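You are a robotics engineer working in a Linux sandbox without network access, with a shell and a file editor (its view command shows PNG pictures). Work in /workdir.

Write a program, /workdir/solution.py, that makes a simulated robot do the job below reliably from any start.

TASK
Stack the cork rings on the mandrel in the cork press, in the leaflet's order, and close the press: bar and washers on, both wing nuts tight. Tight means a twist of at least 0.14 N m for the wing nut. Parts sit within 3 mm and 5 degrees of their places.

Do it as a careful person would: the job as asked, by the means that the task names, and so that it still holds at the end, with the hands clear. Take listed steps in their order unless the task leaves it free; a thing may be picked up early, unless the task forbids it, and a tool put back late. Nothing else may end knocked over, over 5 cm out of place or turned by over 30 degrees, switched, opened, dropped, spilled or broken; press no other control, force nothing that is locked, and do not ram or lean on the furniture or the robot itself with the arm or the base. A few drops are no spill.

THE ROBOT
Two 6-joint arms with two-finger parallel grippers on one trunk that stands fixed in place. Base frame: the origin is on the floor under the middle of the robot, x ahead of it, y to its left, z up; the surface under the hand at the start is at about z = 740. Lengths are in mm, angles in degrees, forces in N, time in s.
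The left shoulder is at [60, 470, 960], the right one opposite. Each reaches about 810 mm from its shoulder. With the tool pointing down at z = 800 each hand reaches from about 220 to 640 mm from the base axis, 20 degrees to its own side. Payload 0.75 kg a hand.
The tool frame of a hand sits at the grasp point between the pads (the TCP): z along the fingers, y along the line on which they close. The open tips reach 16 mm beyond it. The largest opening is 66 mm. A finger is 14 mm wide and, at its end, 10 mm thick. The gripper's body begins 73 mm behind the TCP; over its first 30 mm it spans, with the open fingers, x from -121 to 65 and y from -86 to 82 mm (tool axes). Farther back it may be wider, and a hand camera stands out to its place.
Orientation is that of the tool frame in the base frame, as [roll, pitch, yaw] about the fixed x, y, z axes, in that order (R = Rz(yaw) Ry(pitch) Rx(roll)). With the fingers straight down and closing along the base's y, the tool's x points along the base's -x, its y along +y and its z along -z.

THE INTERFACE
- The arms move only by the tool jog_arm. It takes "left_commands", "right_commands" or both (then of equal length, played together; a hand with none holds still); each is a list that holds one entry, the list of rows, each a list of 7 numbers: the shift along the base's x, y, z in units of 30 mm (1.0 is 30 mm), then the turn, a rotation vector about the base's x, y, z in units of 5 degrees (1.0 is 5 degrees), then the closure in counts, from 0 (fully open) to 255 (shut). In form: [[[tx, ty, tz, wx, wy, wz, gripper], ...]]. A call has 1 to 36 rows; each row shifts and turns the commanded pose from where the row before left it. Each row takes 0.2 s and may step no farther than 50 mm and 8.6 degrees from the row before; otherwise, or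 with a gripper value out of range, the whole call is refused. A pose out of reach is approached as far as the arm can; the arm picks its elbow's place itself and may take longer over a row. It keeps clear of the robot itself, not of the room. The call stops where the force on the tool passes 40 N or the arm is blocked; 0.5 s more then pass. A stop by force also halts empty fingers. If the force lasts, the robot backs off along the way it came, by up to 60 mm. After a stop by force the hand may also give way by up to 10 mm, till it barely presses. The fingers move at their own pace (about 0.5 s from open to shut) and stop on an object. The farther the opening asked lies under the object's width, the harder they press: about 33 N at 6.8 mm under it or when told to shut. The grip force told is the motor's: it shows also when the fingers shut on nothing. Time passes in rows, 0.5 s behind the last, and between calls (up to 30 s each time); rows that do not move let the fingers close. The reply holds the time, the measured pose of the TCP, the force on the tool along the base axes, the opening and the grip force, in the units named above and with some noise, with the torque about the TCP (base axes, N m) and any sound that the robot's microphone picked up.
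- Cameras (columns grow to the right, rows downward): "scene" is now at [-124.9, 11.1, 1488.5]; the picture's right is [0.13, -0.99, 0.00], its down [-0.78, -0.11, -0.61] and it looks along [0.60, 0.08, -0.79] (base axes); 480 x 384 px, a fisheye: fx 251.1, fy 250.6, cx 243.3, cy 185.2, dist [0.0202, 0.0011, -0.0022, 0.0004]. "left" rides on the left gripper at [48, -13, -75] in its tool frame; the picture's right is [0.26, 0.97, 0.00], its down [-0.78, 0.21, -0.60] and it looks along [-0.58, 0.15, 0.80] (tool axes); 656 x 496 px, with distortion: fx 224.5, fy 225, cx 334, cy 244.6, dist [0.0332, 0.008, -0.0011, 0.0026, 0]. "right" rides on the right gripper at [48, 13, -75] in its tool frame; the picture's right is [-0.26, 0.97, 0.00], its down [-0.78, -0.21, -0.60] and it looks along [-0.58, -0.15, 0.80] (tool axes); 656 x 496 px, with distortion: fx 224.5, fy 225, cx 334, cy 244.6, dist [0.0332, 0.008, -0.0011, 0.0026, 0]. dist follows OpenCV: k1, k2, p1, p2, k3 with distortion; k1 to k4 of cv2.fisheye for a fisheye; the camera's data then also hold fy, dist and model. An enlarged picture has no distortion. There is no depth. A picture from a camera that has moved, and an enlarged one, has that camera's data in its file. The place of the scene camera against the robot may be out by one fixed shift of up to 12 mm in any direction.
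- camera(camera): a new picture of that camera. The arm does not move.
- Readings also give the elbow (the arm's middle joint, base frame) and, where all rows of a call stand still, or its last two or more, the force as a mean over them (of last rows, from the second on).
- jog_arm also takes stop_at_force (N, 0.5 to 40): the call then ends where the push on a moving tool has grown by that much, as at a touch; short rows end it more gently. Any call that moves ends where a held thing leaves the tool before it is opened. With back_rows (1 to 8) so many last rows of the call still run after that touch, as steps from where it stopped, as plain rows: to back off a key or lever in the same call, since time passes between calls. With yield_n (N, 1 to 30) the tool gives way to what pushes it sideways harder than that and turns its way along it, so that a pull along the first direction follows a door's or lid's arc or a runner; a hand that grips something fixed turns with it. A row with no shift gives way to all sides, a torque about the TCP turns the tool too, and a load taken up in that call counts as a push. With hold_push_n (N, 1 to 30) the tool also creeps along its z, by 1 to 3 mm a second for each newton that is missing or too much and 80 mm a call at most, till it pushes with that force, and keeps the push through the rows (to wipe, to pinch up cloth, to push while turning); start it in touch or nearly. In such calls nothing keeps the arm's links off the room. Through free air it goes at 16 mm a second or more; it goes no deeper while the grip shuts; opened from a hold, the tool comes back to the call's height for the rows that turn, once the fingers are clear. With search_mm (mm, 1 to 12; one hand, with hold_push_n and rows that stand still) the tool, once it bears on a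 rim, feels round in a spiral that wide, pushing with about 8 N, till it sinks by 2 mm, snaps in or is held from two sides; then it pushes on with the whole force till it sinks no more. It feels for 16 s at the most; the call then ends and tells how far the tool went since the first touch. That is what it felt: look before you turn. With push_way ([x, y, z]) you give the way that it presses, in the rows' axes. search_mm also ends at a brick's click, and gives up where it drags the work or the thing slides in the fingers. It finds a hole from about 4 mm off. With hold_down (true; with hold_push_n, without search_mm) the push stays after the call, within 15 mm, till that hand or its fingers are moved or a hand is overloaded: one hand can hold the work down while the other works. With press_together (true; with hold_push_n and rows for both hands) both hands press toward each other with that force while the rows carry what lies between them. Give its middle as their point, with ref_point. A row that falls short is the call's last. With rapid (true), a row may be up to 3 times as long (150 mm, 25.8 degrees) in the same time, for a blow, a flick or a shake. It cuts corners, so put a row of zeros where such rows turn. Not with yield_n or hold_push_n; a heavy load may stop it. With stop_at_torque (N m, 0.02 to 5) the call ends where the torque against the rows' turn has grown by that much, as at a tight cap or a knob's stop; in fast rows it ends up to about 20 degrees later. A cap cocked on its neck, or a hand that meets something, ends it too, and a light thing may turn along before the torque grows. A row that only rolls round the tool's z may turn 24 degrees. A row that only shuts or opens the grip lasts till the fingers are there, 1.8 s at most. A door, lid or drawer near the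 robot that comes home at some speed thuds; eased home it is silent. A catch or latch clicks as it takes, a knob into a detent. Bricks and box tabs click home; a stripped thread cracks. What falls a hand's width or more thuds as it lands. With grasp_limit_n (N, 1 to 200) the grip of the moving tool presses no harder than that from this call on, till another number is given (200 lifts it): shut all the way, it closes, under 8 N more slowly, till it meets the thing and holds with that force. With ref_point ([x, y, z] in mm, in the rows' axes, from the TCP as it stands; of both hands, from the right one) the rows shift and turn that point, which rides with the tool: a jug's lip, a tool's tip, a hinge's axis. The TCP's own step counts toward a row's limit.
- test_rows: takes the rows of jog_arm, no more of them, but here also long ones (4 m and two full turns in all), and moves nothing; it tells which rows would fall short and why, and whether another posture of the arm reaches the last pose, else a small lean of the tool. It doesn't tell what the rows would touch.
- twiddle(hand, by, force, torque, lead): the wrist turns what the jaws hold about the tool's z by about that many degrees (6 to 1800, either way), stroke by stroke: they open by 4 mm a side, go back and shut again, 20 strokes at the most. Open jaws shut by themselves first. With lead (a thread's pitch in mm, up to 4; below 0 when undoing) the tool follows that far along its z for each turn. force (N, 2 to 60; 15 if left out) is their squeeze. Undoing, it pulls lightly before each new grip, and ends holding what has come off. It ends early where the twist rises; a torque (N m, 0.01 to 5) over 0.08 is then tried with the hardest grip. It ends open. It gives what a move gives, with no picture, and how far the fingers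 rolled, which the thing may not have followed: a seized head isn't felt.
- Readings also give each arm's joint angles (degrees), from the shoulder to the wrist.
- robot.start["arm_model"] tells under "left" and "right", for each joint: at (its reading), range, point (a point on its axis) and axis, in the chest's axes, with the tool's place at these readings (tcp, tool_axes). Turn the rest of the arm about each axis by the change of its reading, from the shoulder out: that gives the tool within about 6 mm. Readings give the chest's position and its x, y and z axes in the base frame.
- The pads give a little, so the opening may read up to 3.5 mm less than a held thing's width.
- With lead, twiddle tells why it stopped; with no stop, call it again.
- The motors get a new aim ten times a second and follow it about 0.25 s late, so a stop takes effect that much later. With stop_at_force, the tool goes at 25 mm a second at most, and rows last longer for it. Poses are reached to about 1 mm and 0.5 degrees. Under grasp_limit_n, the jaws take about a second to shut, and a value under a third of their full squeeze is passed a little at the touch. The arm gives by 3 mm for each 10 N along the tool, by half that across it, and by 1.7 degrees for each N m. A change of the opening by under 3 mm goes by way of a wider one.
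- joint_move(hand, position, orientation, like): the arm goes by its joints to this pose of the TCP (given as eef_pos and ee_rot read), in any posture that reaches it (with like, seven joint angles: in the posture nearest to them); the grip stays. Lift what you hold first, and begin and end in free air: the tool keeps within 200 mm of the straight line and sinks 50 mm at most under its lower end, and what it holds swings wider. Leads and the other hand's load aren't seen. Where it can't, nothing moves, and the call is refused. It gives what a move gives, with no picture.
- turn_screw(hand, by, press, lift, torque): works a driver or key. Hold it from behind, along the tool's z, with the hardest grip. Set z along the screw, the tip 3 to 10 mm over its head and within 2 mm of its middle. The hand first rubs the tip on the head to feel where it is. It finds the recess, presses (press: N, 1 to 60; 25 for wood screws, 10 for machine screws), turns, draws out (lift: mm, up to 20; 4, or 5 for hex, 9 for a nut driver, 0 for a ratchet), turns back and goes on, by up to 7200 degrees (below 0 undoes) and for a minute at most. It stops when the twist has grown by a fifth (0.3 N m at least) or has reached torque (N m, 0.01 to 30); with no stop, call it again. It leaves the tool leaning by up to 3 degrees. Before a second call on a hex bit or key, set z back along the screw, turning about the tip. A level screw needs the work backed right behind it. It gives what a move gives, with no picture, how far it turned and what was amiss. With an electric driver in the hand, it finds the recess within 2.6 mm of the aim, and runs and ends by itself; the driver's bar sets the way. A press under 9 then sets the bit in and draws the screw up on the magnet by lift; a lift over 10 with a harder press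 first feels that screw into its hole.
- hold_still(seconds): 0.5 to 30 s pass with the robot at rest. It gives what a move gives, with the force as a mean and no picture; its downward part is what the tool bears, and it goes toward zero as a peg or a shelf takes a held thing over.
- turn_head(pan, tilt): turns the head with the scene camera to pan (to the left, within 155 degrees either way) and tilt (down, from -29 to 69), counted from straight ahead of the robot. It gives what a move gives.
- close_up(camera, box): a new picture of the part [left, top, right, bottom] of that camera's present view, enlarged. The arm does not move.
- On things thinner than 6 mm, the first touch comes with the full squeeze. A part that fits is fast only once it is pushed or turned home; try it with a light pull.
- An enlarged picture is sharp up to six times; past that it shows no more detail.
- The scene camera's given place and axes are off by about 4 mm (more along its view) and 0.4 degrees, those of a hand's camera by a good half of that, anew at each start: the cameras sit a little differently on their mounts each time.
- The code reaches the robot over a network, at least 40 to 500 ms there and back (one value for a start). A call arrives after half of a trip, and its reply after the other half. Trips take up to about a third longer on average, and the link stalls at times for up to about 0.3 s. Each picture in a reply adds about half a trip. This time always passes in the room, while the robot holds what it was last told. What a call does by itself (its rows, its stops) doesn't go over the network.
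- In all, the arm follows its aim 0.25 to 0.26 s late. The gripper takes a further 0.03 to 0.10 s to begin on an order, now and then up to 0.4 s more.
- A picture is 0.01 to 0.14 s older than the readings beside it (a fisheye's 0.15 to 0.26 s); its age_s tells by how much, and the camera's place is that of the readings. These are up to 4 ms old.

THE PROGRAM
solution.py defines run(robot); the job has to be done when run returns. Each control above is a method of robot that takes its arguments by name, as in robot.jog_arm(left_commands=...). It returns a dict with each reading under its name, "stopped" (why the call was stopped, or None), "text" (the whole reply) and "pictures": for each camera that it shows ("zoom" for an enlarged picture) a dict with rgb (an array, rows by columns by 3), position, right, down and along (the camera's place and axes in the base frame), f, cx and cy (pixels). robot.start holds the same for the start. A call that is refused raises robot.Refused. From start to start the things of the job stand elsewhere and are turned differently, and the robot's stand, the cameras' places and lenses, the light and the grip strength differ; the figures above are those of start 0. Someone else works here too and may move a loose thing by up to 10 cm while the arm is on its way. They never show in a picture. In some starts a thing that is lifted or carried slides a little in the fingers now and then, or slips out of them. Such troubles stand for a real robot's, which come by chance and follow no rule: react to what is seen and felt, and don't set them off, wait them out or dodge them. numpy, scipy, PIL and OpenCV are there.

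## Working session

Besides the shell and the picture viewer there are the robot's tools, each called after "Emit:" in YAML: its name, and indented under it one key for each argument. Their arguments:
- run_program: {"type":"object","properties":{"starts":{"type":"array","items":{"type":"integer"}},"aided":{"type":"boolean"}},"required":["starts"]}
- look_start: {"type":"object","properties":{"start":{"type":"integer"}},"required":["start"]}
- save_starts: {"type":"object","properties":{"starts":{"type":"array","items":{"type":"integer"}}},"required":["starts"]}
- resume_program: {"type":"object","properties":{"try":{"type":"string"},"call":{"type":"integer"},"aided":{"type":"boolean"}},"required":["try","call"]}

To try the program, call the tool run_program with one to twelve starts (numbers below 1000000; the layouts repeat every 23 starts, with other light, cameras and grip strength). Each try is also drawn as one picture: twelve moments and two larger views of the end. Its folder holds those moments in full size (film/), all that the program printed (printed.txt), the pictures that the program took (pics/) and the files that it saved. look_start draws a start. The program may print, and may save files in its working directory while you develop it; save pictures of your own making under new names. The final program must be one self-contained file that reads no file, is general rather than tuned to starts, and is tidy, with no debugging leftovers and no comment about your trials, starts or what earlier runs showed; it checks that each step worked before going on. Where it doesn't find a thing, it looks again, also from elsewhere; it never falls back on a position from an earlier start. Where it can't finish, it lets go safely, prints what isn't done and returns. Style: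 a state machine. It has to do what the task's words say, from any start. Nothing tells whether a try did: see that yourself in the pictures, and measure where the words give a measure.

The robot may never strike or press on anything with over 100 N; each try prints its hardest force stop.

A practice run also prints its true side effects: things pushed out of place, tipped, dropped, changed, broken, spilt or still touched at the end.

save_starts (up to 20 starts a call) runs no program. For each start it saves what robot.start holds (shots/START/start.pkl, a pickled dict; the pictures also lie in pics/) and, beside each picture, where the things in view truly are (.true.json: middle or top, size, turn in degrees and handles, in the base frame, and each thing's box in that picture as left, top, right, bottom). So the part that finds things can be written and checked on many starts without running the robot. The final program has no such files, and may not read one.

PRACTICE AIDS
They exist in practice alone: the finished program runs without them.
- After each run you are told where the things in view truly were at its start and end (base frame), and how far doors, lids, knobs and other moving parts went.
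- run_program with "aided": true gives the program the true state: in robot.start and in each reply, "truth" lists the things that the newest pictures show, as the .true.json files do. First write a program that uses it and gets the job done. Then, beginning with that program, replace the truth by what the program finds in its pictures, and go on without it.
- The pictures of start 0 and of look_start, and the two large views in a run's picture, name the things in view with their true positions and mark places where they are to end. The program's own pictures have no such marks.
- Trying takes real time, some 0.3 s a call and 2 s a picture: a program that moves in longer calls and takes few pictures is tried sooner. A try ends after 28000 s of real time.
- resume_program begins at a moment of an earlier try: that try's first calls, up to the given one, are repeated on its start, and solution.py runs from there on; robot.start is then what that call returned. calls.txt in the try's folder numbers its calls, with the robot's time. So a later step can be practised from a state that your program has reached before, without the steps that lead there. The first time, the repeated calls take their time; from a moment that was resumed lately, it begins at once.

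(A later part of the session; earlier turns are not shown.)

View /workdir/pics/a.png

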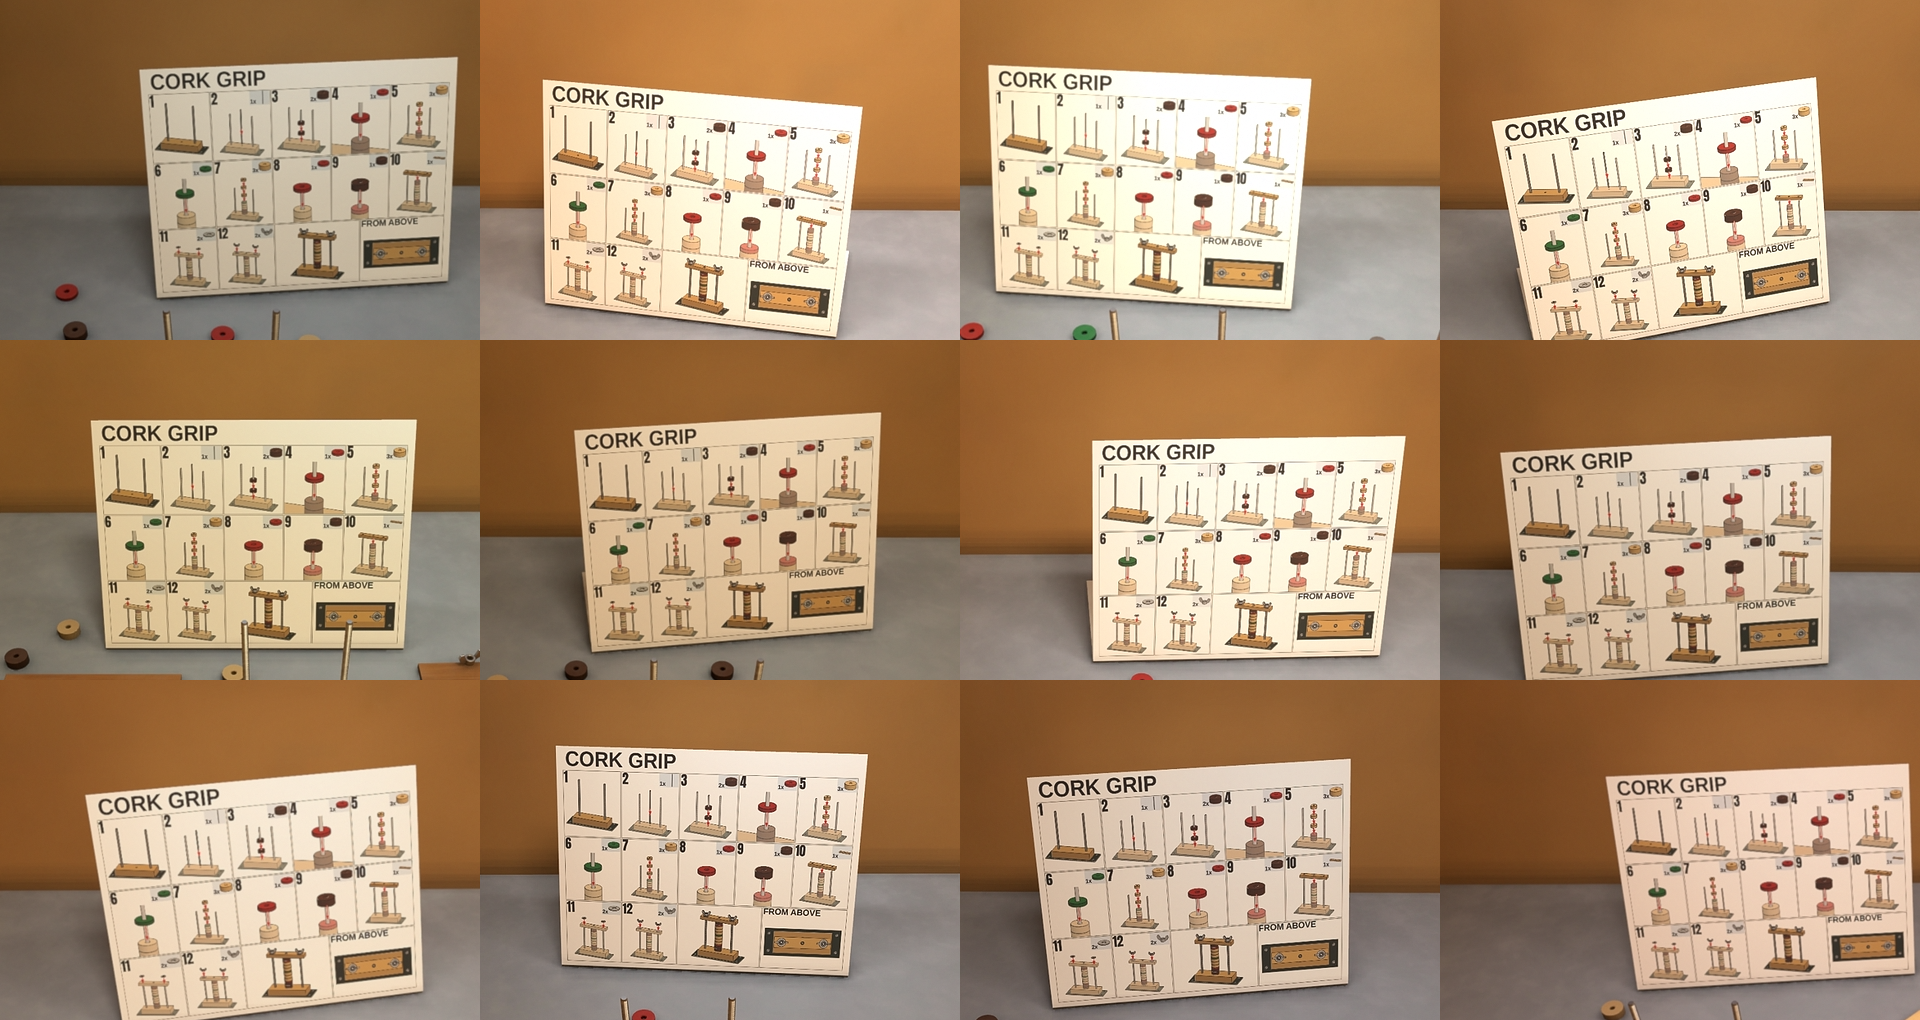

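View /workdir/pics/b.png

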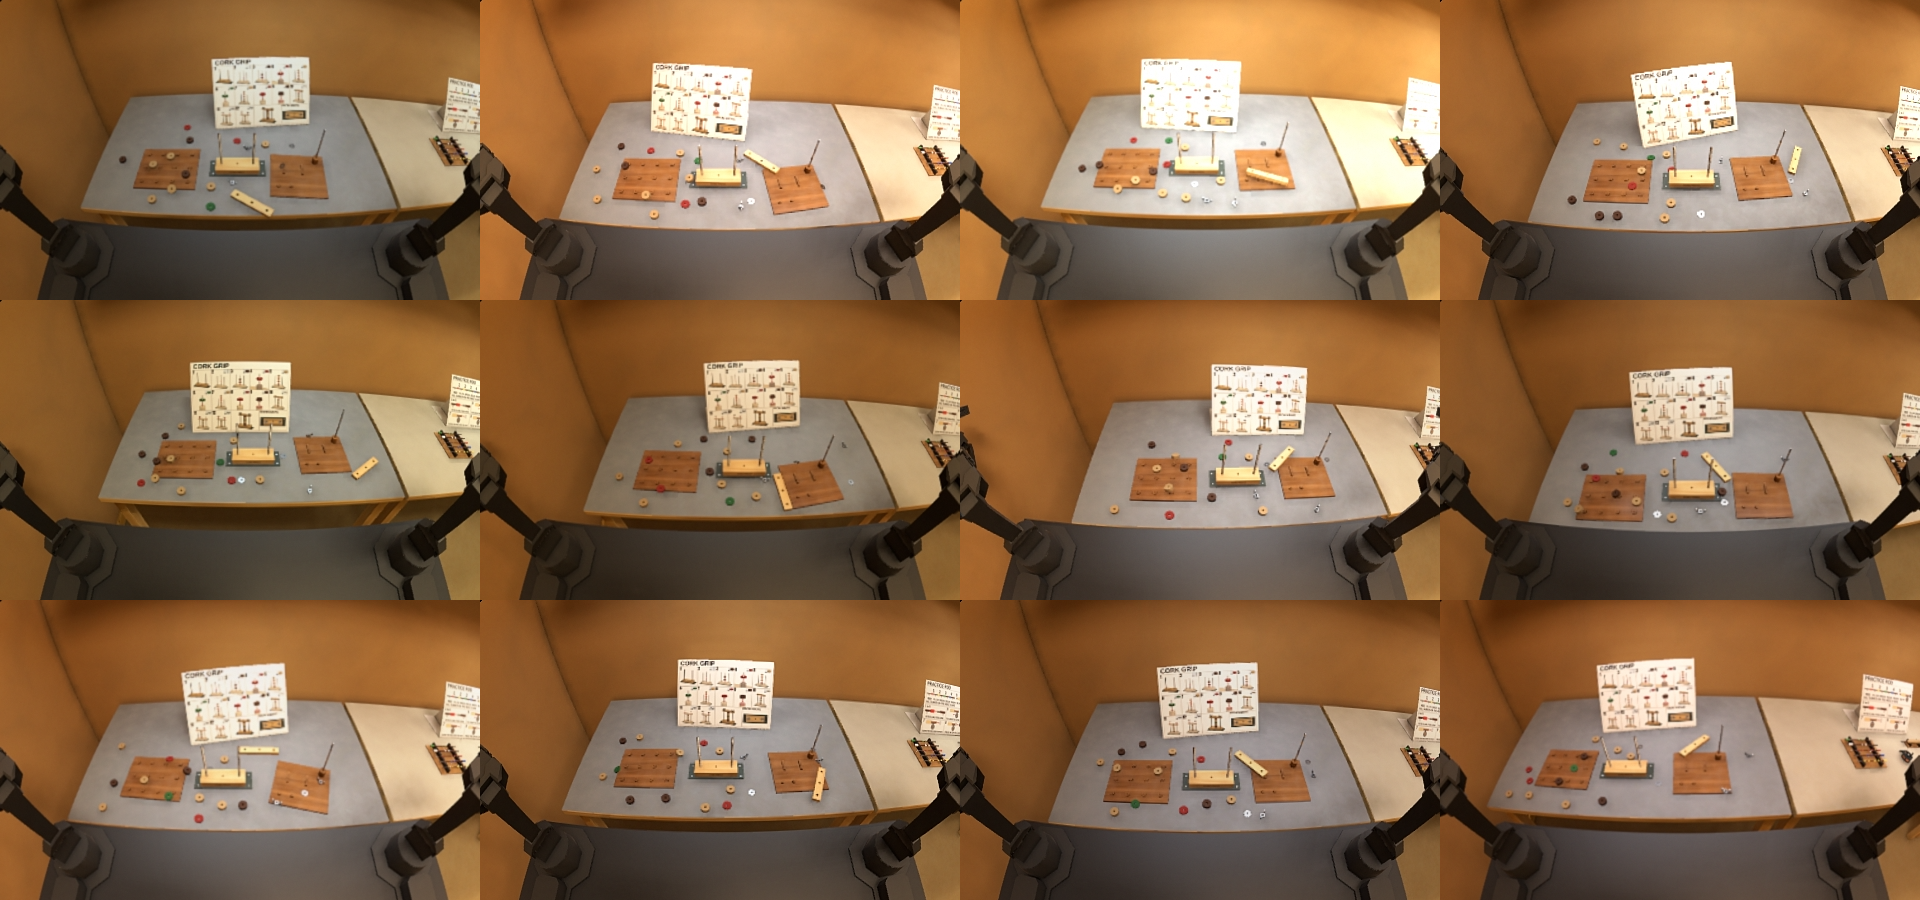

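```bash
cd /workdir; mkdir -p dev; cat > dev/pnp0.py <<'EOF'
import pickle, json, numpy as np, cv2
from scipy.spatial.transform import Rotation as Rot
from scipy.optimize import least_squares
np.set_printoptions(precision=1,suppress=True,linewidth=200)
for s in range(23):
    st=pickle.load(open(f'shots/{s}/start.pkl','rb'))
    line=f'{s:2d} '
    for c in ('left','right'):
        p=st['pictures'][c]; T=json.load(open(f'shots/{s}/pics/000_{c}.true.json'))['things']
        T=[t for t in T if 'box' in t and ('ring' in t['name'] or 'washer' in t['name'] or 'nut' in t['name'])]
        if len(T)<5: line+=' '*50; continue
        P=np.array([t['centre'] for t in T]); uv=np.array([[(t['box'][0]+t['box'][2])/2,(t['box'][1]+t['box'][3])/2] for t in T])
        R0=np.array([p['right'],p['down'],p['along']]).T; tcp=np.array(st[c+'_eef_pos'])
        K=np.array([[p['f'],0,p['cx']],[0,p['fy'],p['cy']],[0,0,1]])
        def f(x):
            D=Rot.from_rotvec(np.radians(x[:3])).as_matrix(); R=D@R0; pos=tcp+x[3:]+D@(p['position']-tcp)
            q=(P-pos)@R
            return np.r_[(cv2.projectPoints(q,np.zeros(3),np.zeros(3),K,p['dist'])[0][:,0]-uv).ravel(),x[3:]/30]
        r=least_squares(f,np.zeros(6))
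        line+=f'{c[0]} n={len(T):2d} rot{r.x[:3]} pos{r.x[3:]} rms {np.sqrt(np.mean(r.fun**2)):.1f} | '
    print(line)
EOF
python3 dev/pnp0.py; python3 -c "
import json,pickle,numpy as np
for s in range(12,23):
    T=json.load(open(f'shots/{s}/pics/000_scene.true.json'))['things']
    R=np.array([t['centre'] for t in T if 'ring' in t['name']])
    print(s,'rings',R.min(0)[:2],R.max(0)[:2],'tilted',[t['tilt'] for t in T if 'ring' in t['name'] and t['tilt']],[(t['name'][:7],[int(v) for v in t['centre']],t['tilt']) for t in T if 'ring' not in t['name']])
"
```

```text
 0 l n=10 rot[-0.1 -0.4  0.2] pos[-1.3 -0.5  0.5] rms 0.2 | r n=10 rot[-0.1 -0.7 -0.2] pos[ 0.2  4.1 -4.8] rms 0.3 | 
 1 l n= 9 rot[ 3.3 -4.7 -4.5] pos[-14.1   1.3  -0.1] rms 2.0 | r n= 9 rot[-1.4 -0.7  0.9] pos[ 4.  -5.8 -0.1] rms 2.0 | 
 2 l n=12 rot[ 2.  -0.6  1.2] pos[ 4.9  6.3 -3.7] rms 0.3 | r n= 8 rot[-0.6 -0.9 -1.7] pos[-0.1 -3.4 -1.4] rms 0.2 | 
 3 l n=13 rot[ 1.  -0.3  0.6] pos[ 0.2 -2.3 -1.5] rms 1.0 | r n= 9 rot[-1.2 -6.1  1.8] pos[-15.7  10.6   1.7] rms 2.3 | 
 4 l n=12 rot[-0.4  5.4  3.1] pos[5.2 9.9 2.9] rms 1.7 | r n=10 rot[1.7 2.1 0.3] pos[20.7 -4.8 -3.3] rms 1.7 | 
 5 l n=11 rot[ 1.4 -0.5 -1.2] pos[ 3.4  1.4 -3.7] rms 0.4 | r n= 9 rot[ 0.5  1.7 -4. ] pos[-6.6 -7.2  3.8] rms 0.3 | 
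 6 l n=11 rot[0.3 0.8 1.1] pos[ 1.5  1.7 -0.3] rms 0.4 | r n=11 rot[1.7 1.3 3.1] pos[-2.5  0.5  1.4] rms 1.0 | 
 7 l n=10 rot[ 0.1 -2.7 -2.9] pos[-7.4 -3.4  0. ] rms 1.5 | r n=11 rot[ 2.1 -0.5  0.8] pos[-4.5 -5.7 -3.6] rms 1.6 | 
 8 l n=12 rot[-1.   1.6 -2.1] pos[-2.2  2.6  1.9] rms 0.4 | r n= 8 rot[-0.3  2.2  1.2] pos[ 22.8 -16.3   0.9] rms 1.4 | 
 9 l n=12 rot[ 0.1 -3.4 -1.5] pos[ 3.7 -8.4 -5.3] rms 0.8 | r n= 5 rot[ 1.5 -1.   3.2] pos[  0.7 -33.2  -0.6] rms 3.0 | 
10 l n=13 rot[ 1.8 -2.3  0.3] pos[ 8.   0.5 -9.3] rms 0.4 | r n= 9 rot[ 3.3 -2.   1.1] pos[-13.9 -14.1 -14.6] rms 2.6 | 
11 l n=13 rot[ 2.3 -1.6  2.9] pos[-3.4  2.3  0.3] rms 0.4 |                                                   
12 l n= 9 rot[0.7 0.7 1.7] pos[-0.9  4.   1.6] rms 0.3 | r n=11 rot[-1.2  0.1 -1.6] pos[-1.4 -8.6 -2.1] rms 1.3 | 
13 l n= 5 rot[ 2.  -1.8 -1. ] pos[-13.8  -0.6   6.8] rms 1.5 | r n= 8 rot[1.8 1.8 0. ] pos[-1.4 -5.8  1.2] rms 1.7 | 
14 l n=14 rot[ 2.3 -0.3 -1.9] pos[3.8 0.3 0.2] rms 1.7 | r n= 7 rot[ 0.7  6.4 -0.5] pos[ 42.3 -22.4   0.1] rms 2.8 | 
15 l n=11 rot[-0.5  1.9  0.2] pos[-3.8  1.9  2.3] rms 0.3 | r n= 8 rot[ 1.6 -1.5 -0.5] pos[-4.9 -1.9 -7.8] rms 0.3 | 
16 l n=13 rot[ 1.9 -2.6 -1.3] pos[ 5.6 -1.6 -0.7] rms 1.3 |                                                   
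17 l n=12 rot[ 1.  -0.2  0.9] pos[ 1.8 10.9 -4. ] rms 1.1 | r n= 8 rot[-0.5 -0.4 -1.7] pos[-8.7 -3.9 -3.2] rms 1.5 | 
18 l n=13 rot[ 4.2 -0.2 -0.9] pos[ 3.1  8.6 -0. ] rms 1.5 | r n= 8 rot[-1.5 -0.6  4.8] pos[10.8 -2.6 -2.1] rms 1.8 | 
19 l n=13 rot[-1.5 -2.2 -1.7] pos[-3.7 -6.5 -1.7] rms 0.3 | r n=10 rot[ 2.9 -0.9 -0.3] pos[ 8.1 -7.7 -2.6] rms 2.2 | 
20 l n=10 rot[-1.4  0.6  2.7] pos[-3.8 -2.9 -2.1] rms 0.2 | r n=13 rot[ 1.4 -2.4  1.9] pos[-4.   7.2 -1.7] rms 0.9 | 
21 l n=10 rot[-1.7  0.1  1.8] pos[-0.4  4.   4.7] rms 0.7 | r n= 8 rot[ 2.7 -0.6  4.3] pos[ 14.2 -22.9   1.7] rms 2.5 | 
22 l n=12 rot[-1.1  2.1 -0.9] pos[ 1.3 18.5 -1.4] rms 0.5 | r n=10 rot[0.1 0.2 0.8] pos[-10.8  -3.1   5. ] rms 1.9 | 
12 rings [329. -72.] [700. 408.] tilted [19, 14] [('steel m', [633, -313, 836], 0), ('press b', [614, -192, 763], 0), ('wide wa', [363, -388, 741], 0), ('wide wa', [549, -241, 749], 0)]
13 rings [ 272. -244.] [574. 260.] tilted [27] [('steel m', [433, -552, 836], 0), ('press b', [442, -376, 757], 8), ('wide wa', [368, -497, 753], 22), ('wide wa', [396, -554, 749], 0)]
14 rings [274. -75.] [659. 406.] tilted [19, 9, 14] [('steel m', [503, -411, 836], 0), ('press b', [500, -276, 755], 0), ('wide wa', [327, -32, 741], 0), ('wide wa', [428, -144, 743], 11)]
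15 rings [ 271. -105.] [658. 325.] tilted [] [('steel m', [491, -370, 836], 0), ('press b', [358, -182, 752], 19), ('wide wa', [566, -363, 741], 0), ('wing nu', [306, -314, 749], 0)]
16 rings [286. -69.] [520. 447.] tilted [21, 13, 12] [('steel m', [491, -370, 836], 0), ('press b', [385, -198, 756], 10), ('wide wa', [499, -13, 741], 0), ('wide wa', [296, -5, 741], 0), ('wing nu', [496, -174, 746], 117), ('wing nu', [571, -319, 749], 0)]
17 rings [321.  67.] [649. 549.] tilted [23] [('steel m', [531, -186, 836], 0), ('press b', [317, -61, 747], 0), ('wide wa', [393, -95, 749], 0), ('wide wa', [358, -288, 741], 0), ('wing nu', [489, -266, 749], 0), ('wing nu', [361, 134, 749], 0)]
18 rings [323. -97.] [704. 475.] tilted [19, 9] [('steel m', [495, -311, 836], 0), ('press b', [342, -88, 751], 3), ('wide wa', [329, -145, 746], 25), ('wing nu', [440, -402, 749], 0)]
19 rings [309. -95.] [681. 387.] tilted [9, 18, 12] [('steel m', [541, -420, 836], 0), ('press b', [593, -227, 747], 0), ('wide wa', [546, -69, 741], 0), ('wide wa', [345, -131, 741], 0)]
20 rings [ 325. -143.] [642. 374.] tilted [8, 12, 13, 24, 20] [('steel m', [485, -431, 836], 0), ('press b', [344, -297, 759], 9), ('wide wa', [327, -18, 741], 0), ('wide wa', [375, -502, 741], 0)]
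21 rings [329. -60.] [657. 395.] tilted [14] [('steel m', [534, -386, 836], 0), ('press b', [355, -310, 757], 7), ('wide wa', [474, -435, 741], 0), ('wide wa', [631, -159, 741], 0)]
22 rings [ 376. -103.] [685. 471.] tilted [13] [('steel m', [591, -370, 836], 0), ('press b', [677, -300, 747], 0), ('wide wa', [448, -441, 741], 0), ('wide wa', [417, -157, 741], 0), ('wing nu', [379, -421, 749], 0)]
```

```bash
cd /workdir; cat > solution.py <<'EOF'
import numpy as np, pickle, cv2, time
from scipy.spatial.transform import Rotation as Rot
np.set_printoptions(precision=1,suppress=True,linewidth=200)
def proj(p,P):
    d=np.asarray(P,float)-p['position']; x,y,z=d@p['right'],d@p['down'],d@p['along']
    r=np.hypot(x,y); th=np.arctan2(r,z); k=p['dist']
    td=th*(1+k[0]*th**2+k[1]*th**4+k[2]*th**6+k[3]*th**8)
    return p['cx']+p['f']*td*x/r, p['cy']+p['fy']*td*y/r
def pose(r,h): return np.array(r[h+'_eef_pos']), Rot.from_euler('xyz',r[h+'_ee_rot'],degrees=True)
def rows(p0,R0,p1,R1,g,n=None):
    w=(R1*R0.inv()).as_rotvec(degrees=True); d=np.array(p1)-p0
    n=n or int(max(np.linalg.norm(d)/25,np.linalg.norm(w)/7))+1
    return [[*(d/n/30),*(w/n/5),g]]*n
def run(robot):
    r=robot.start; out=[]
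    down=Rot.from_euler('xyz',[180,0,180],degrees=True)
    p,R=pose(r,'left'); q,Q=pose(r,'right')
    Rl=Rot.from_euler('z',90,degrees=True)*down
    Rr=Rot.from_euler('z',90,degrees=True)*Rot.from_euler('y',-54,degrees=True)*down
    r=robot.turn_head(pan=0,tilt=48)
    r=robot.jog_arm(left_commands=[rows(p,R,[330,160,1000],down,0,30)],right_commands=[rows(q,Q,[330,-130,1030],Rr,0,30)])
    print(r['text'])
    out.append(robot.camera(camera='right')); out.append(robot.camera(camera='scene'))
    u,v=proj(out[-1]['pictures']['scene'],[330,160,1070])
    out.append(robot.close_up(camera='scene',box=[int(u-70),int(v-70),int(u+70),int(v+70)]))
    out.append(robot.close_up(camera='right',box=[220,60,460,300]))
    r=robot.jog_arm(left_commands=[rows(np.zeros(3),down,[0,0,0],Rot.from_euler('z',-90,degrees=True)*down,255,14)])
    out.append(robot.camera(camera='left'))
    out.append(robot.close_up(camera='scene',box=[int(u-70),int(v-70),int(u+70),int(v+70)]))
    out.append(robot.close_up(camera='right',box=[220,60,460,300]))
    r=robot.jog_arm(left_commands=[rows(np.zeros(3),down,[60,0,0],Rot.from_euler('z',90,degrees=True)*down,255,14)])
    def show(tag,r): print(tag,r['t'],np.array(r['left_eef_pos']),np.array(r['left_ee_rot']),np.array(r['left_wrist_force']),np.array(r['left_joint angles']),r['left_opening'],r['left_finger_force'])
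    show('at',r)
    for i in range(3): show('hold',robot.hold_still(seconds=1))
    for i in range(2): show('zero',robot.jog_arm(left_commands=[[[0,0,0,0,0,0,255]]]))
    for ax in range(3):
        for d in [1,1,1,1,1,1,-1,-1,-1,-1,-1,-1,-1,-1,2]:
            row=[0,0,0,0,0,0,255]; row[ax]=d/30
            show(f'ax{ax} {d:+d}',robot.jog_arm(left_commands=[[row]]))
    pickle.dump(out,open('out.pkl','wb'))
EOF
```

```text
(no output)
```

Emit:
run_program:
  starts: [0]

```text
start 0: the program ran to its end; ended at 61 s after 61 calls; force stops 0; side effects: none; picture: runs/006_start0/film.png
truly, at the start (base frame, mm): burl cork ring middle [622.0, 222.0, 746.0], turned -25.0 degrees; burl cork ring middle [436.0, 211.0, 754.0], turned -26.0 degrees; trim cork ring middle [620.0, 23.0, 743.0], turned 71.0 degrees; plain cork ring middle [480.0, 349.0, 754.0], turned -119.0 degrees; plain cork ring middle [328.0, 322.0, 746.0], turned 160.0 degrees; plain cork ring middle [387.0, 113.0, 746.0], turned 162.0 degrees; trim cork ring middle [307.0, 109.0, 743.0], turned 124.0 degrees; plain cork ring middle [523.0, 285.0, 754.0], turned 92.0 degrees; plain cork ring middle [370.0, 253.0, 753.0], turned 113.0 degrees; plain cork ring middle [596.0, -93.0, 746.0], turned 133.0 degrees; trim cork ring middle [706.0, 246.0, 743.0], turned 91.0 degrees; burl cork ring middle [513.0, 499.0, 746.0], turned 70.0 degrees; steel mandrel middle [499.0, -281.0, 836.0], turned 86.0 degrees; press bar middle [319.0, -30.0, 747.0], turned 57.0 degrees; wide washer middle [475.0, -148.0, 756.0], turned -42.0 degrees; wide washer middle [593.0, -204.0, 741.0], turned -34.0 degrees
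truly, at the end (base frame, mm): burl cork ring middle [622.0, 222.0, 746.0], turned -25.0 degrees; burl cork ring middle [436.0, 211.0, 754.0], turned -26.0 degrees; trim cork ring middle [620.0, 23.0, 743.0], turned 71.0 degrees; plain cork ring middle [480.0, 349.0, 754.0], turned -119.0 degrees; plain cork ring middle [328.0, 322.0, 746.0], turned 160.0 degrees; plain cork ring middle [387.0, 113.0, 746.0], turned 162.0 degrees; trim cork ring middle [307.0, 109.0, 743.0], turned 124.0 degrees; plain cork ring middle [523.0, 285.0, 754.0], turned 92.0 degrees; plain cork ring middle [370.0, 253.0, 753.0], turned 113.0 degrees; plain cork ring middle [596.0, -93.0, 746.0], turned 133.0 degrees; trim cork ring middle [706.0, 246.0, 743.0], turned 91.0 degrees; burl cork ring middle [513.0, 499.0, 746.0], turned 70.0 degrees; press bar middle [319.0, -30.0, 747.0], turned 57.0 degrees; wing nut middle [405.0, 38.0, 749.0], turned -112.0 degrees; wing nut middle [576.0, -20.0, 749.0], turned -96.0 degrees; ring board middle [473.0, 291.0, 748.0], turned -90.0 degrees
6.1 42.6] 0.0 26.0
ax1 -1 44.6 [ 391.1  163.9 1000.2] [179.7  -0.6 179.9] [-1.1  1.5 -2.9] [42.7 18.9  0.  75.7  0.2 86.1 42.6] 0.0 26.0
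ax1 -1 45.4 [ 391.1  163.2 1000.5] [179.6  -0.5 179.9] [-2.8  4.2 -3.5] [42.8 18.9  0.  75.6  0.2 86.1 42.6] 0.0 25.7
ax1 -1 46.2 [ 391.5  163.5 1002. ] [179.9  -0.3 179.9] [-2.5  4.6 -3.3] [42.8 18.9  0.  75.3  0.2 86.1 42.7] 0.0 25.6
ax1 -1 47.1 [ 391.   162.  1004.1] [179.9  -0.3 179.9] [-4.4  4.5 -3.7] [43.  18.9  0.  75.1  0.1 86.2 42.8] 0.0 25.0
ax1 -1 47.9 [ 389.9  160.1 1005.5] [180.   -0.2 179.9] [-3.6  5.1 -2.7] [43.1 18.9  0.  75.   0.1 86.2 43. ] 0.0 25.4
ax1 +2 48.7 [ 390.   160.1 1005.6] [180.   -0.2 179.9] [-0.9  0.3 -0.3] [43.1 18.9  0.  75.   0.1 86.3 43. ] 0.0 26.0
ax2 +1 49.6 [ 390.   160.1 1005.7] [180.   -0.2 179.9] [-2.3  1.3 -2.7] [43.1 18.9  0.  75.   0.1 86.3 43. ] 0.0 25.6
ax2 +1 50.4 [ 389.6  160.5 1005.8] [179.9  -0.3 179.9] [-3.7  4.  -3.1] [43.1 18.9  0.  75.   0.1 86.5 43. ] 0.0 26.0
ax2 +1 51.2 [ 389.7  160.5 1006. ] [179.9  -0.3 179.9] [-4.1  2.3 -3.6] [43.1 18.9  0.  74.9  0.1 86.5 43. ] 0.0 26.4
ax2 +1 52.1 [ 388.9  160.6 1006.1] [179.9  -0.3 179.9] [-4.8  3.  -3. ] [43.1 18.9  0.  74.7  0.1 86.8 43. ] 0.0 25.4
ax2 +1 52.9 [ 388.9  160.7 1006.3] [179.9  -0.3 179.9] [-5.1  2.8 -3.2] [43.1 18.9  0.  74.6  0.1 86.8 43. ] 0.0 26.5
ax2 +1 53.8 [ 390.1  161.6 1007.2] [179.8  -0.3 179.9] [-4.   4.4 -3. ] [43.1 18.9  0.  74.4  0.1 87.1 43. ] 0.0 25.6
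ax2 -1 54.6 [ 390.2  161.5 1007.4] [179.9  -0.3 179.9] [-4.1  3.  -3.2] [43.1 18.9  0.  74.4  0.1 87.1 43. ] 0.0 25.5
ax2 -1 55.4 [ 390.3  161.5 1007.5] [179.9  -0.3 179.9] [-0.2  0.  -0.3] [43.1 18.9  0.  74.4  0.1 87.1 43. ] 0.0 25.9
ax2 -1 56.2 [ 390.3  161.5 1007.5] [179.9  -0.3 179.9] [ 1.8 -2.   1.4] [43.1 18.9  0.  74.4  0.1 87.1 43. ] 0.0 25.9
ax2 -1 57.1 [ 390.5  161.3 1007.5] [179.9  -0.2 179.9] [ 2.7 -2.4  3.2] [43.1 18.9  0.  74.4  0.1 87.  43. ] 0.0 25.6
ax2 -1 57.9 [ 389.6  160.4 1008.2] [180.   -0.1 179.9] [ 2.8 -3.   3.4] [43.1 18.9  0.  74.4  0.1 86.8 43. ] 0.0 25.7
ax2 -1 58.8 [ 391.   159.5 1005.6] [-179.9   -0.1  179.9] [ 4.3 -3.1  2.6] [43.1 18.9  0.  74.6  0.1 86.5 43. ] 0.0 26.4
ax2 -1 59.6 [ 390.4  161.1 1004.9] [180.   -0.1 179.9] [ 3.8 -3.2  2.5] [43.1 18.9  0.  74.9  0.1 86.3 43. ] 0.0 25.8
ax2 -1 60.4 [ 390.3  161.1 1004.7] [180.   -0.1 179.9] [ 1.5 -0.9  2.1] [43.1 18.9  0.  74.9  0.1 86.3 43. ] 0.0 25.8
ax2 +2 61.3 [ 390.3  161.1 1004.7] [180.   -0.1 179.9] [-1.9  1.7 -1.5] [43.1 18.9  0.  74.9  0.1 86.3 43. ] 0.0 25.6
```

```bash
cd /workdir; d=$(ls -d runs/* | tail -1); tail -52 $d/printed.txt | cut -c1-150; python3 -c "
import pickle, numpy as np, cv2
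o=pickle.load(open('$d/out.pkl','rb'))
I=[cv2.resize(list(r['pictures'].values())[0]['rgb'],(560,480)) if k in(0,4) else list(r['pictures'].values())[0]['rgb'] for k,r in enumerate(o)]
W=np.vstack([np.hstack([I[0],I[2],I[3]]),np.hstack([I[4],I[5],I[6]])])
W=(255*(W/255.)**0.6).astype(np.uint8)
cv2.imwrite('pics/a.png',W[...,::-1])"
```

```text
head pan, tilt: [0.0, 48.0]
at 16.2 [ 387.6  161.1 1003.2] [-179.5   -0.1  179.4] [-6.3  6.  -2.9] [43.1 18.2  0.  76.5  0.4 85.3 42.4] 0.0 25.7
hold 17.8 [ 389.   161.9 1001.9] [-179.8    0.   179.7] [-3.8  3.2 -1.7] [43.1 18.2  0.  76.4  0.2 85.3 42.8] 0.0 25.7
hold 19.4 [ 389.2  161.8 1002. ] [-179.8    0.   179.7] [-3.   4.1 -0.7] [43.1 18.2  0.  76.4  0.2 85.2 42.8] 0.0 26.1
hold 21.0 [ 389.4  161.7 1002. ] [-179.8    0.   179.7] [-3.2  4.8 -1.2] [43.1 18.2  0.  76.3  0.2 85.2 42.8] 0.0 25.5
zero 21.9 [ 389.5  161.6 1002.1] [-179.8    0.1  179.7] [-3.4  3.1  0.1] [43.1 18.3  0.  76.3  0.2 85.2 42.8] 0.0 26.0
zero 22.7 [ 389.5  161.6 1002.1] [-179.8    0.1  179.7] [-3.3  3.  -0.9] [43.1 18.3  0.  76.3  0.2 85.2 42.8] 0.0 25.4
ax0 +1 23.5 [ 388.9  162.3 1002.1] [-179.8    0.1  179.7] [-3.8  4.1 -0.7] [43.1 18.3  0.  76.3  0.2 85.2 42.8] 0.0 25.4
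ax0 +1 24.4 [ 389.4  162.7 1002.1] [-179.8    0.1  179.8] [-3.6  3.1 -0.2] [43.  18.3  0.  76.2  0.2 85.2 42.8] 0.0 25.9
ax0 +1 25.2 [ 389.7  162.9 1000.4] [-179.6    0.   179.9] [-6.9  5.7 -3.1] [42.9 18.5  0.  76.1  0.2 85.2 42.8] 0.0 25.5
ax0 +1 26.1 [ 391.4  161.9 1003.2] [-179.6    0.1  180. ] [-6.5  5.1 -3.6] [42.9 18.6  0.  75.9  0.2 85.2 42.8] 0.0 25.6
ax0 +1 26.9 [ 392.1  162.5 1002.8] [-179.6    0.2  180. ] [-6.7  6.3 -3.5] [42.8 18.9  0.  75.5  0.2 85.3 42.7] 0.0 26.1
ax0 +1 27.7 [ 393.1  161.8 1002.1] [-179.6    0.2  180. ] [-6.7  6.  -2.9] [42.6 19.   0.  75.3  0.2 85.4 42.5] 0.0 25.7
ax0 -1 28.6 [ 393.3  161.8 1002.1] [-179.6    0.2  180. ] [-3.5  4.1 -0.2] [42.6 19.   0.  75.2  0.2 85.4 42.5] 0.0 25.3
ax0 -1 30.4 [ 394.5  163.1 1006.4] [-179.8    0.   180. ] [-5.7  4.7 -3.2] [42.6 19.   0.  74.5  0.2 86.3 42.5] 0.0 25.7
ax0 -1 31.2 [ 394.4  162.8 1006.7] [-179.7    0.1  179.9] [-2.5  2.3 -1.6] [42.7 19.   0.  74.4  0.2 86.4 42.5] 0.0 26.1
ax0 -1 32.0 [ 392.3  160.5 1006.6] [-179.7    0.1  179.9] [-2.1  2.  -1. ] [42.8 19.   0.  74.4  0.2 86.4 42.6] 0.0 26.3
ax0 -1 32.9 [ 392.1  160.2 1006.6] [-179.8    0.1  179.9] [ 2.7 -0.5  2.1] [42.8 19.1  0.  74.4  0.2 86.4 42.7] 0.0 25.1
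ax0 -1 33.7 [ 392.5  160.7 1004.1] [-179.9   -0.1  179.9] [ 3.6 -3.4  2.5] [42.9 19.1  0.  74.6  0.2 86.4 42.7] 0.0 26.0
ax0 -1 34.5 [ 390.3  162.  1004.4] [ 179.9   -0.3 -180. ] [ 5.  -3.7  2.9] [42.9 19.   0.  74.9  0.2 86.4 42.8] 0.0 25.5
ax0 -1 35.4 [ 388.5  161.1 1001.3] [179.8  -0.6 179.9] [ 5.6 -4.3  2.1] [43.1 19.   0.  75.3  0.2 86.2 43. ] 0.0 26.0
ax0 +2 36.2 [ 388.1  160.9 1001.1] [179.8  -0.6 179.9] [-1.8  0.7 -2.6] [43.2 19.   0.  75.4  0.2 86.2 43. ] 0.0 25.2
ax1 +1 37.0 [ 388.5  161.2 1001.2] [179.8  -0.6 180. ] [ 1.5 -1.3  0.5] [43.1 19.   0.  75.4  0.2 86.2 43. ] 0.0 26.2
ax1 +1 37.9 [ 389.3  162.  1002.1] [179.8  -0.6 180. ] [ 0.2 -1.5 -1.1] [43.  19.   0.  75.4  0.2 86.2 42.9] 0.0 26.1
ax1 +1 38.7 [ 391.5  161.9 1002.5] [179.8  -0.6 180. ] [ 4.2 -5.   1.4] [42.9 19.   0.  75.4  0.2 86.2 42.8] 0.0 25.2
ax1 +1 39.5 [ 391.5  162.  1002.5] [179.8  -0.6 180. ] [ 4.1 -3.3  2.2] [42.9 19.   0.  75.4  0.2 86.2 42.8] 0.0 25.6
ax1 +1 40.4 [ 390.3  164.1 1001.4] [179.7  -0.6 180. ] [ 5.6 -5.6  1.9] [42.8 19.   0.  75.6  0.2 86.2 42.8] 0.0 25.8
ax1 +1 41.2 [ 391.   163.6 1000. ] [179.7  -0.6 180. ] [ 6.  -5.4  2.7] [42.7 19.   0.  75.6  0.2 86.2 42.6] 0.0 25.6
ax1 -1 42.0 [ 391.2  164.  1000. ] [179.7  -0.6 180. ] [ 5.5 -5.3  1.2] [42.6 19.   0.  75.7  0.2 86.1 42.6] 0.0 26.1
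ax1 -1 42.9 [ 391.2  164.1 1000. ] [179.7  -0.6 180. ] [ 1.7 -0.9 -0.6] [42.6 18.9  0.  75.7  0.2 86.1 42.6] 0.0 26.4
ax1 -1 43.7 [ 391.2  164.1 1000.1] [179.7  -0.6 180. ] [ 3.5 -2.2  0.3] [42.6 18.9  0.  75.7  0.2 86.1 42.6] 0.0 26.0
ax1 -1 44.6 [ 391.1  163.9 1000.2] [179.7  -0.6 179.9] [-1.1  1.5 -2.9] [42.7 18.9  0.  75.7  0.2 86.1 42.6] 0.0 26.0
ax1 -1 45.4 [ 391.1  163.2 1000.5] [179.6  -0.5 179.9] [-2.8  4.2 -3.5] [42.8 18.9  0.  75.6  0.2 86.1 42.6] 0.0 25.7
ax1 -1 46.2 [ 391.5  163.5 1002. ] [179.9  -0.3 179.9] [-2.5  4.6 -3.3] [42.8 18.9  0.  75.3  0.2 86.1 42.7] 0.0 25.6
ax1 -1 47.1 [ 391.   162.  1004.1] [179.9  -0.3 179.9] [-4.4  4.5 -3.7] [43.  18.9  0.  75.1  0.1 86.2 42.8] 0.0 25.0
ax1 -1 47.9 [ 389.9  160.1 1005.5] [180.   -0.2 179.9] [-3.6  5.1 -2.7] [43.1 18.9  0.  75.   0.1 86.2 43. ] 0.0 25.4
ax1 +2 48.7 [ 390.   160.1 1005.6] [180.   -0.2 179.9] [-0.9  0.3 -0.3] [43.1 18.9  0.  75.   0.1 86.3 43. ] 0.0 26.0
ax2 +1 49.6 [ 390.   160.1 1005.7] [180.   -0.2 179.9] [-2.3  1.3 -2.7] [43.1 18.9  0.  75.   0.1 86.3 43. ] 0.0 25.6
ax2 +1 50.4 [ 389.6  160.5 1005.8] [179.9  -0.3 179.9] [-3.7  4.  -3.1] [43.1 18.9  0.  75.   0.1 86.5 43. ] 0.0 26.0
ax2 +1 51.2 [ 389.7  160.5 1006. ] [179.9  -0.3 179.9] [-4.1  2.3 -3.6] [43.1 18.9  0.  74.9  0.1 86.5 43. ] 0.0 26.4
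ax2 +1 52.1 [ 388.9  160.6 1006.1] [179.9  -0.3 179.9] [-4.8  3.  -3. ] [43.1 18.9  0.  74.7  0.1 86.8 43. ] 0.0 25.4
ax2 +1 52.9 [ 388.9  160.7 1006.3] [179.9  -0.3 179.9] [-5.1  2.8 -3.2] [43.1 18.9  0.  74.6  0.1 86.8 43. ] 0.0 26.5
ax2 +1 53.8 [ 390.1  161.6 1007.2] [179.8  -0.3 179.9] [-4.   4.4 -3. ] [43.1 18.9  0.  74.4  0.1 87.1 43. ] 0.0 25.6
ax2 -1 54.6 [ 390.2  161.5 1007.4] [179.9  -0.3 179.9] [-4.1  3.  -3.2] [43.1 18.9  0.  74.4  0.1 87.1 43. ] 0.0 25.5
ax2 -1 55.4 [ 390.3  161.5 1007.5] [179.9  -0.3 179.9] [-0.2  0.  -0.3] [43.1 18.9  0.  74.4  0.1 87.1 43. ] 0.0 25.9
ax2 -1 56.2 [ 390.3  161.5 1007.5] [179.9  -0.3 179.9] [ 1.8 -2.   1.4] [43.1 18.9  0.  74.4  0.1 87.1 43. ] 0.0 25.9
ax2 -1 57.1 [ 390.5  161.3 1007.5] [179.9  -0.2 179.9] [ 2.7 -2.4  3.2] [43.1 18.9  0.  74.4  0.1 87.  43. ] 0.0 25.6
ax2 -1 57.9 [ 389.6  160.4 1008.2] [180.   -0.1 179.9] [ 2.8 -3.   3.4] [43.1 18.9  0.  74.4  0.1 86.8 43. ] 0.0 25.7
ax2 -1 58.8 [ 391.   159.5 1005.6] [-179.9   -0.1  179.9] [ 4.3 -3.1  2.6] [43.1 18.9  0.  74.6  0.1 86.5 43. ] 0.0 26.4
ax2 -1 59.6 [ 390.4  161.1 1004.9] [180.   -0.1 179.9] [ 3.8 -3.2  2.5] [43.1 18.9  0.  74.9  0.1 86.3 43. ] 0.0 25.8
ax2 -1 60.4 [ 390.3  161.1 1004.7] [180.   -0.1 179.9] [ 1.5 -0.9  2.1] [43.1 18.9  0.  74.9  0.1 86.3 43. ] 0.0 25.8
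ax2 +2 61.3 [ 390.3  161.1 1004.7] [180.   -0.1 179.9] [-1.9  1.7 -1.5] [43.1 18.9  0.  74.9  0.1 86.3 43. ] 0.0 25.6Traceback (most recent call last):
  File "<string>", line 5, in <module>
    W=np.vstack([np.hstack([I[0],I[2],I[3]]),np.hstack([I[4],I[5],I[6]])])
                 ~~~~~~~~~^^^^^^^^^^^^^^^^^^
    return _nx.concatenate(arrs, 1, dtype=dtype, casting=casting)
           ~~~~~~~~~~~~~~~^^^^^^^^^^^^^^^^^^^^^^^^^^^^^^^^^^^^^^^
ValueError: all the input array dimensions except for the concatenation axis must match exactly, but along dimension 0, the array at index 0 has size 480 and the array at index 2 has size 502
```

View /workdir/pics/a.png

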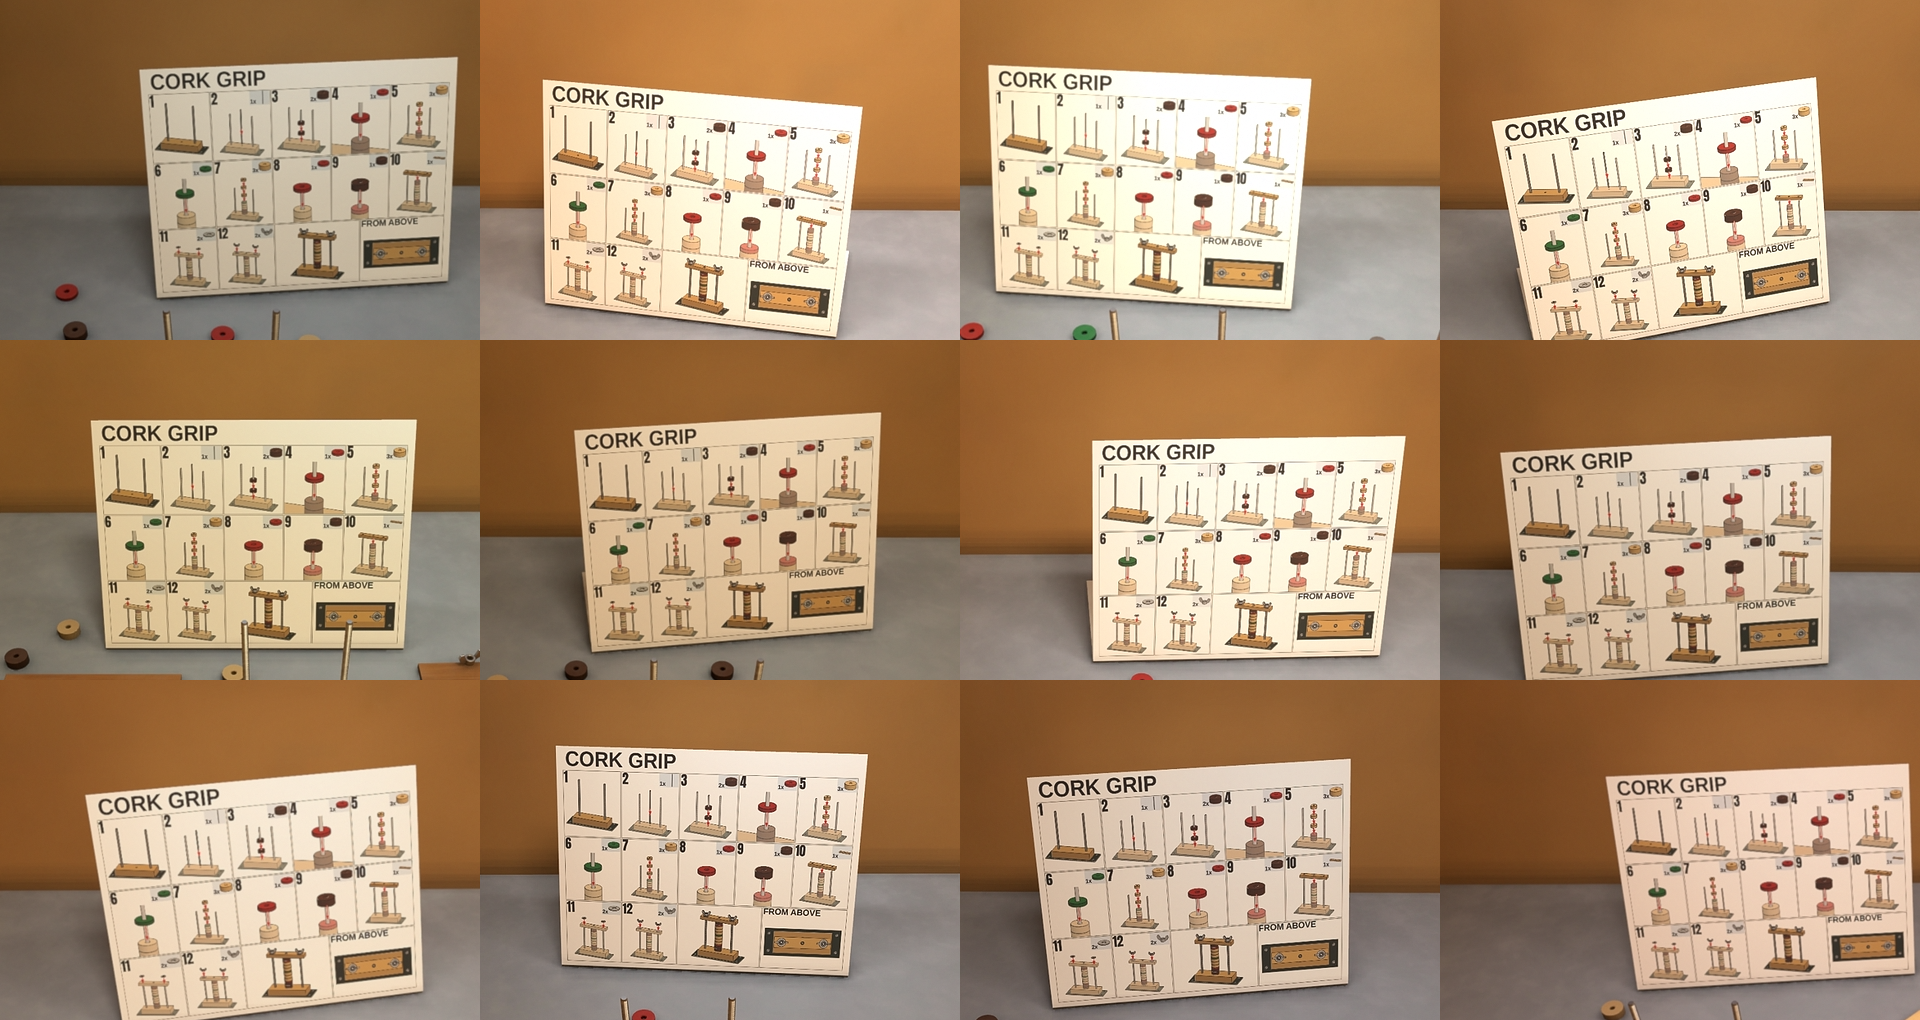

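```bash
cd /workdir; cat > dev/util.py <<'EOF'
import numpy as np, cv2, glob, pickle
def montage(ims,path,cols=3,size=None,gamma=1.0,labels=None):
    out=[]
    h=size[1] if size else max(i.shape[0] for i in ims); w=size[0] if size else max(i.shape[1] for i in ims)
    for k,i in enumerate(ims):
        if i.ndim==2: i=np.dstack([i]*3)
        i=np.clip(i,0,255).astype(np.uint8)
        s=min(w/i.shape[1],h/i.shape[0])
        if size: i=cv2.resize(i,(int(i.shape[1]*s),int(i.shape[0]*s)),interpolation=cv2.INTER_AREA if s<1 else cv2.INTER_CUBIC)
        c=np.zeros((h,w,3),np.uint8); c[:i.shape[0],:i.shape[1]]=(255*(i/255.)**gamma)
        if labels: cv2.putText(c,str(labels[k]),(3,13),0,0.45,(255,255,0),1,cv2.LINE_AA)
        out.append(c)
    while len(out)%cols: out.append(np.zeros((h,w,3),np.uint8))
    W=np.vstack([np.hstack(out[i:i+cols]) for i in range(0,len(out),cols)])
    cv2.imwrite(path,W[...,::-1])
def lastrun(k=-1): return sorted(glob.glob('/workdir/runs/*'))[k]
EOF
cd dev; python3 -c "
from util import *
o=pickle.load(open(lastrun()+'/out.pkl','rb'))
I=[list(r['pictures'].values())[0]['rgb'] for r in o]
montage([I[k] for k in (0,2,3,4,5,6)],'../pics/a.png',3,(560,480),0.6)"
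```

```text
(no output)
```

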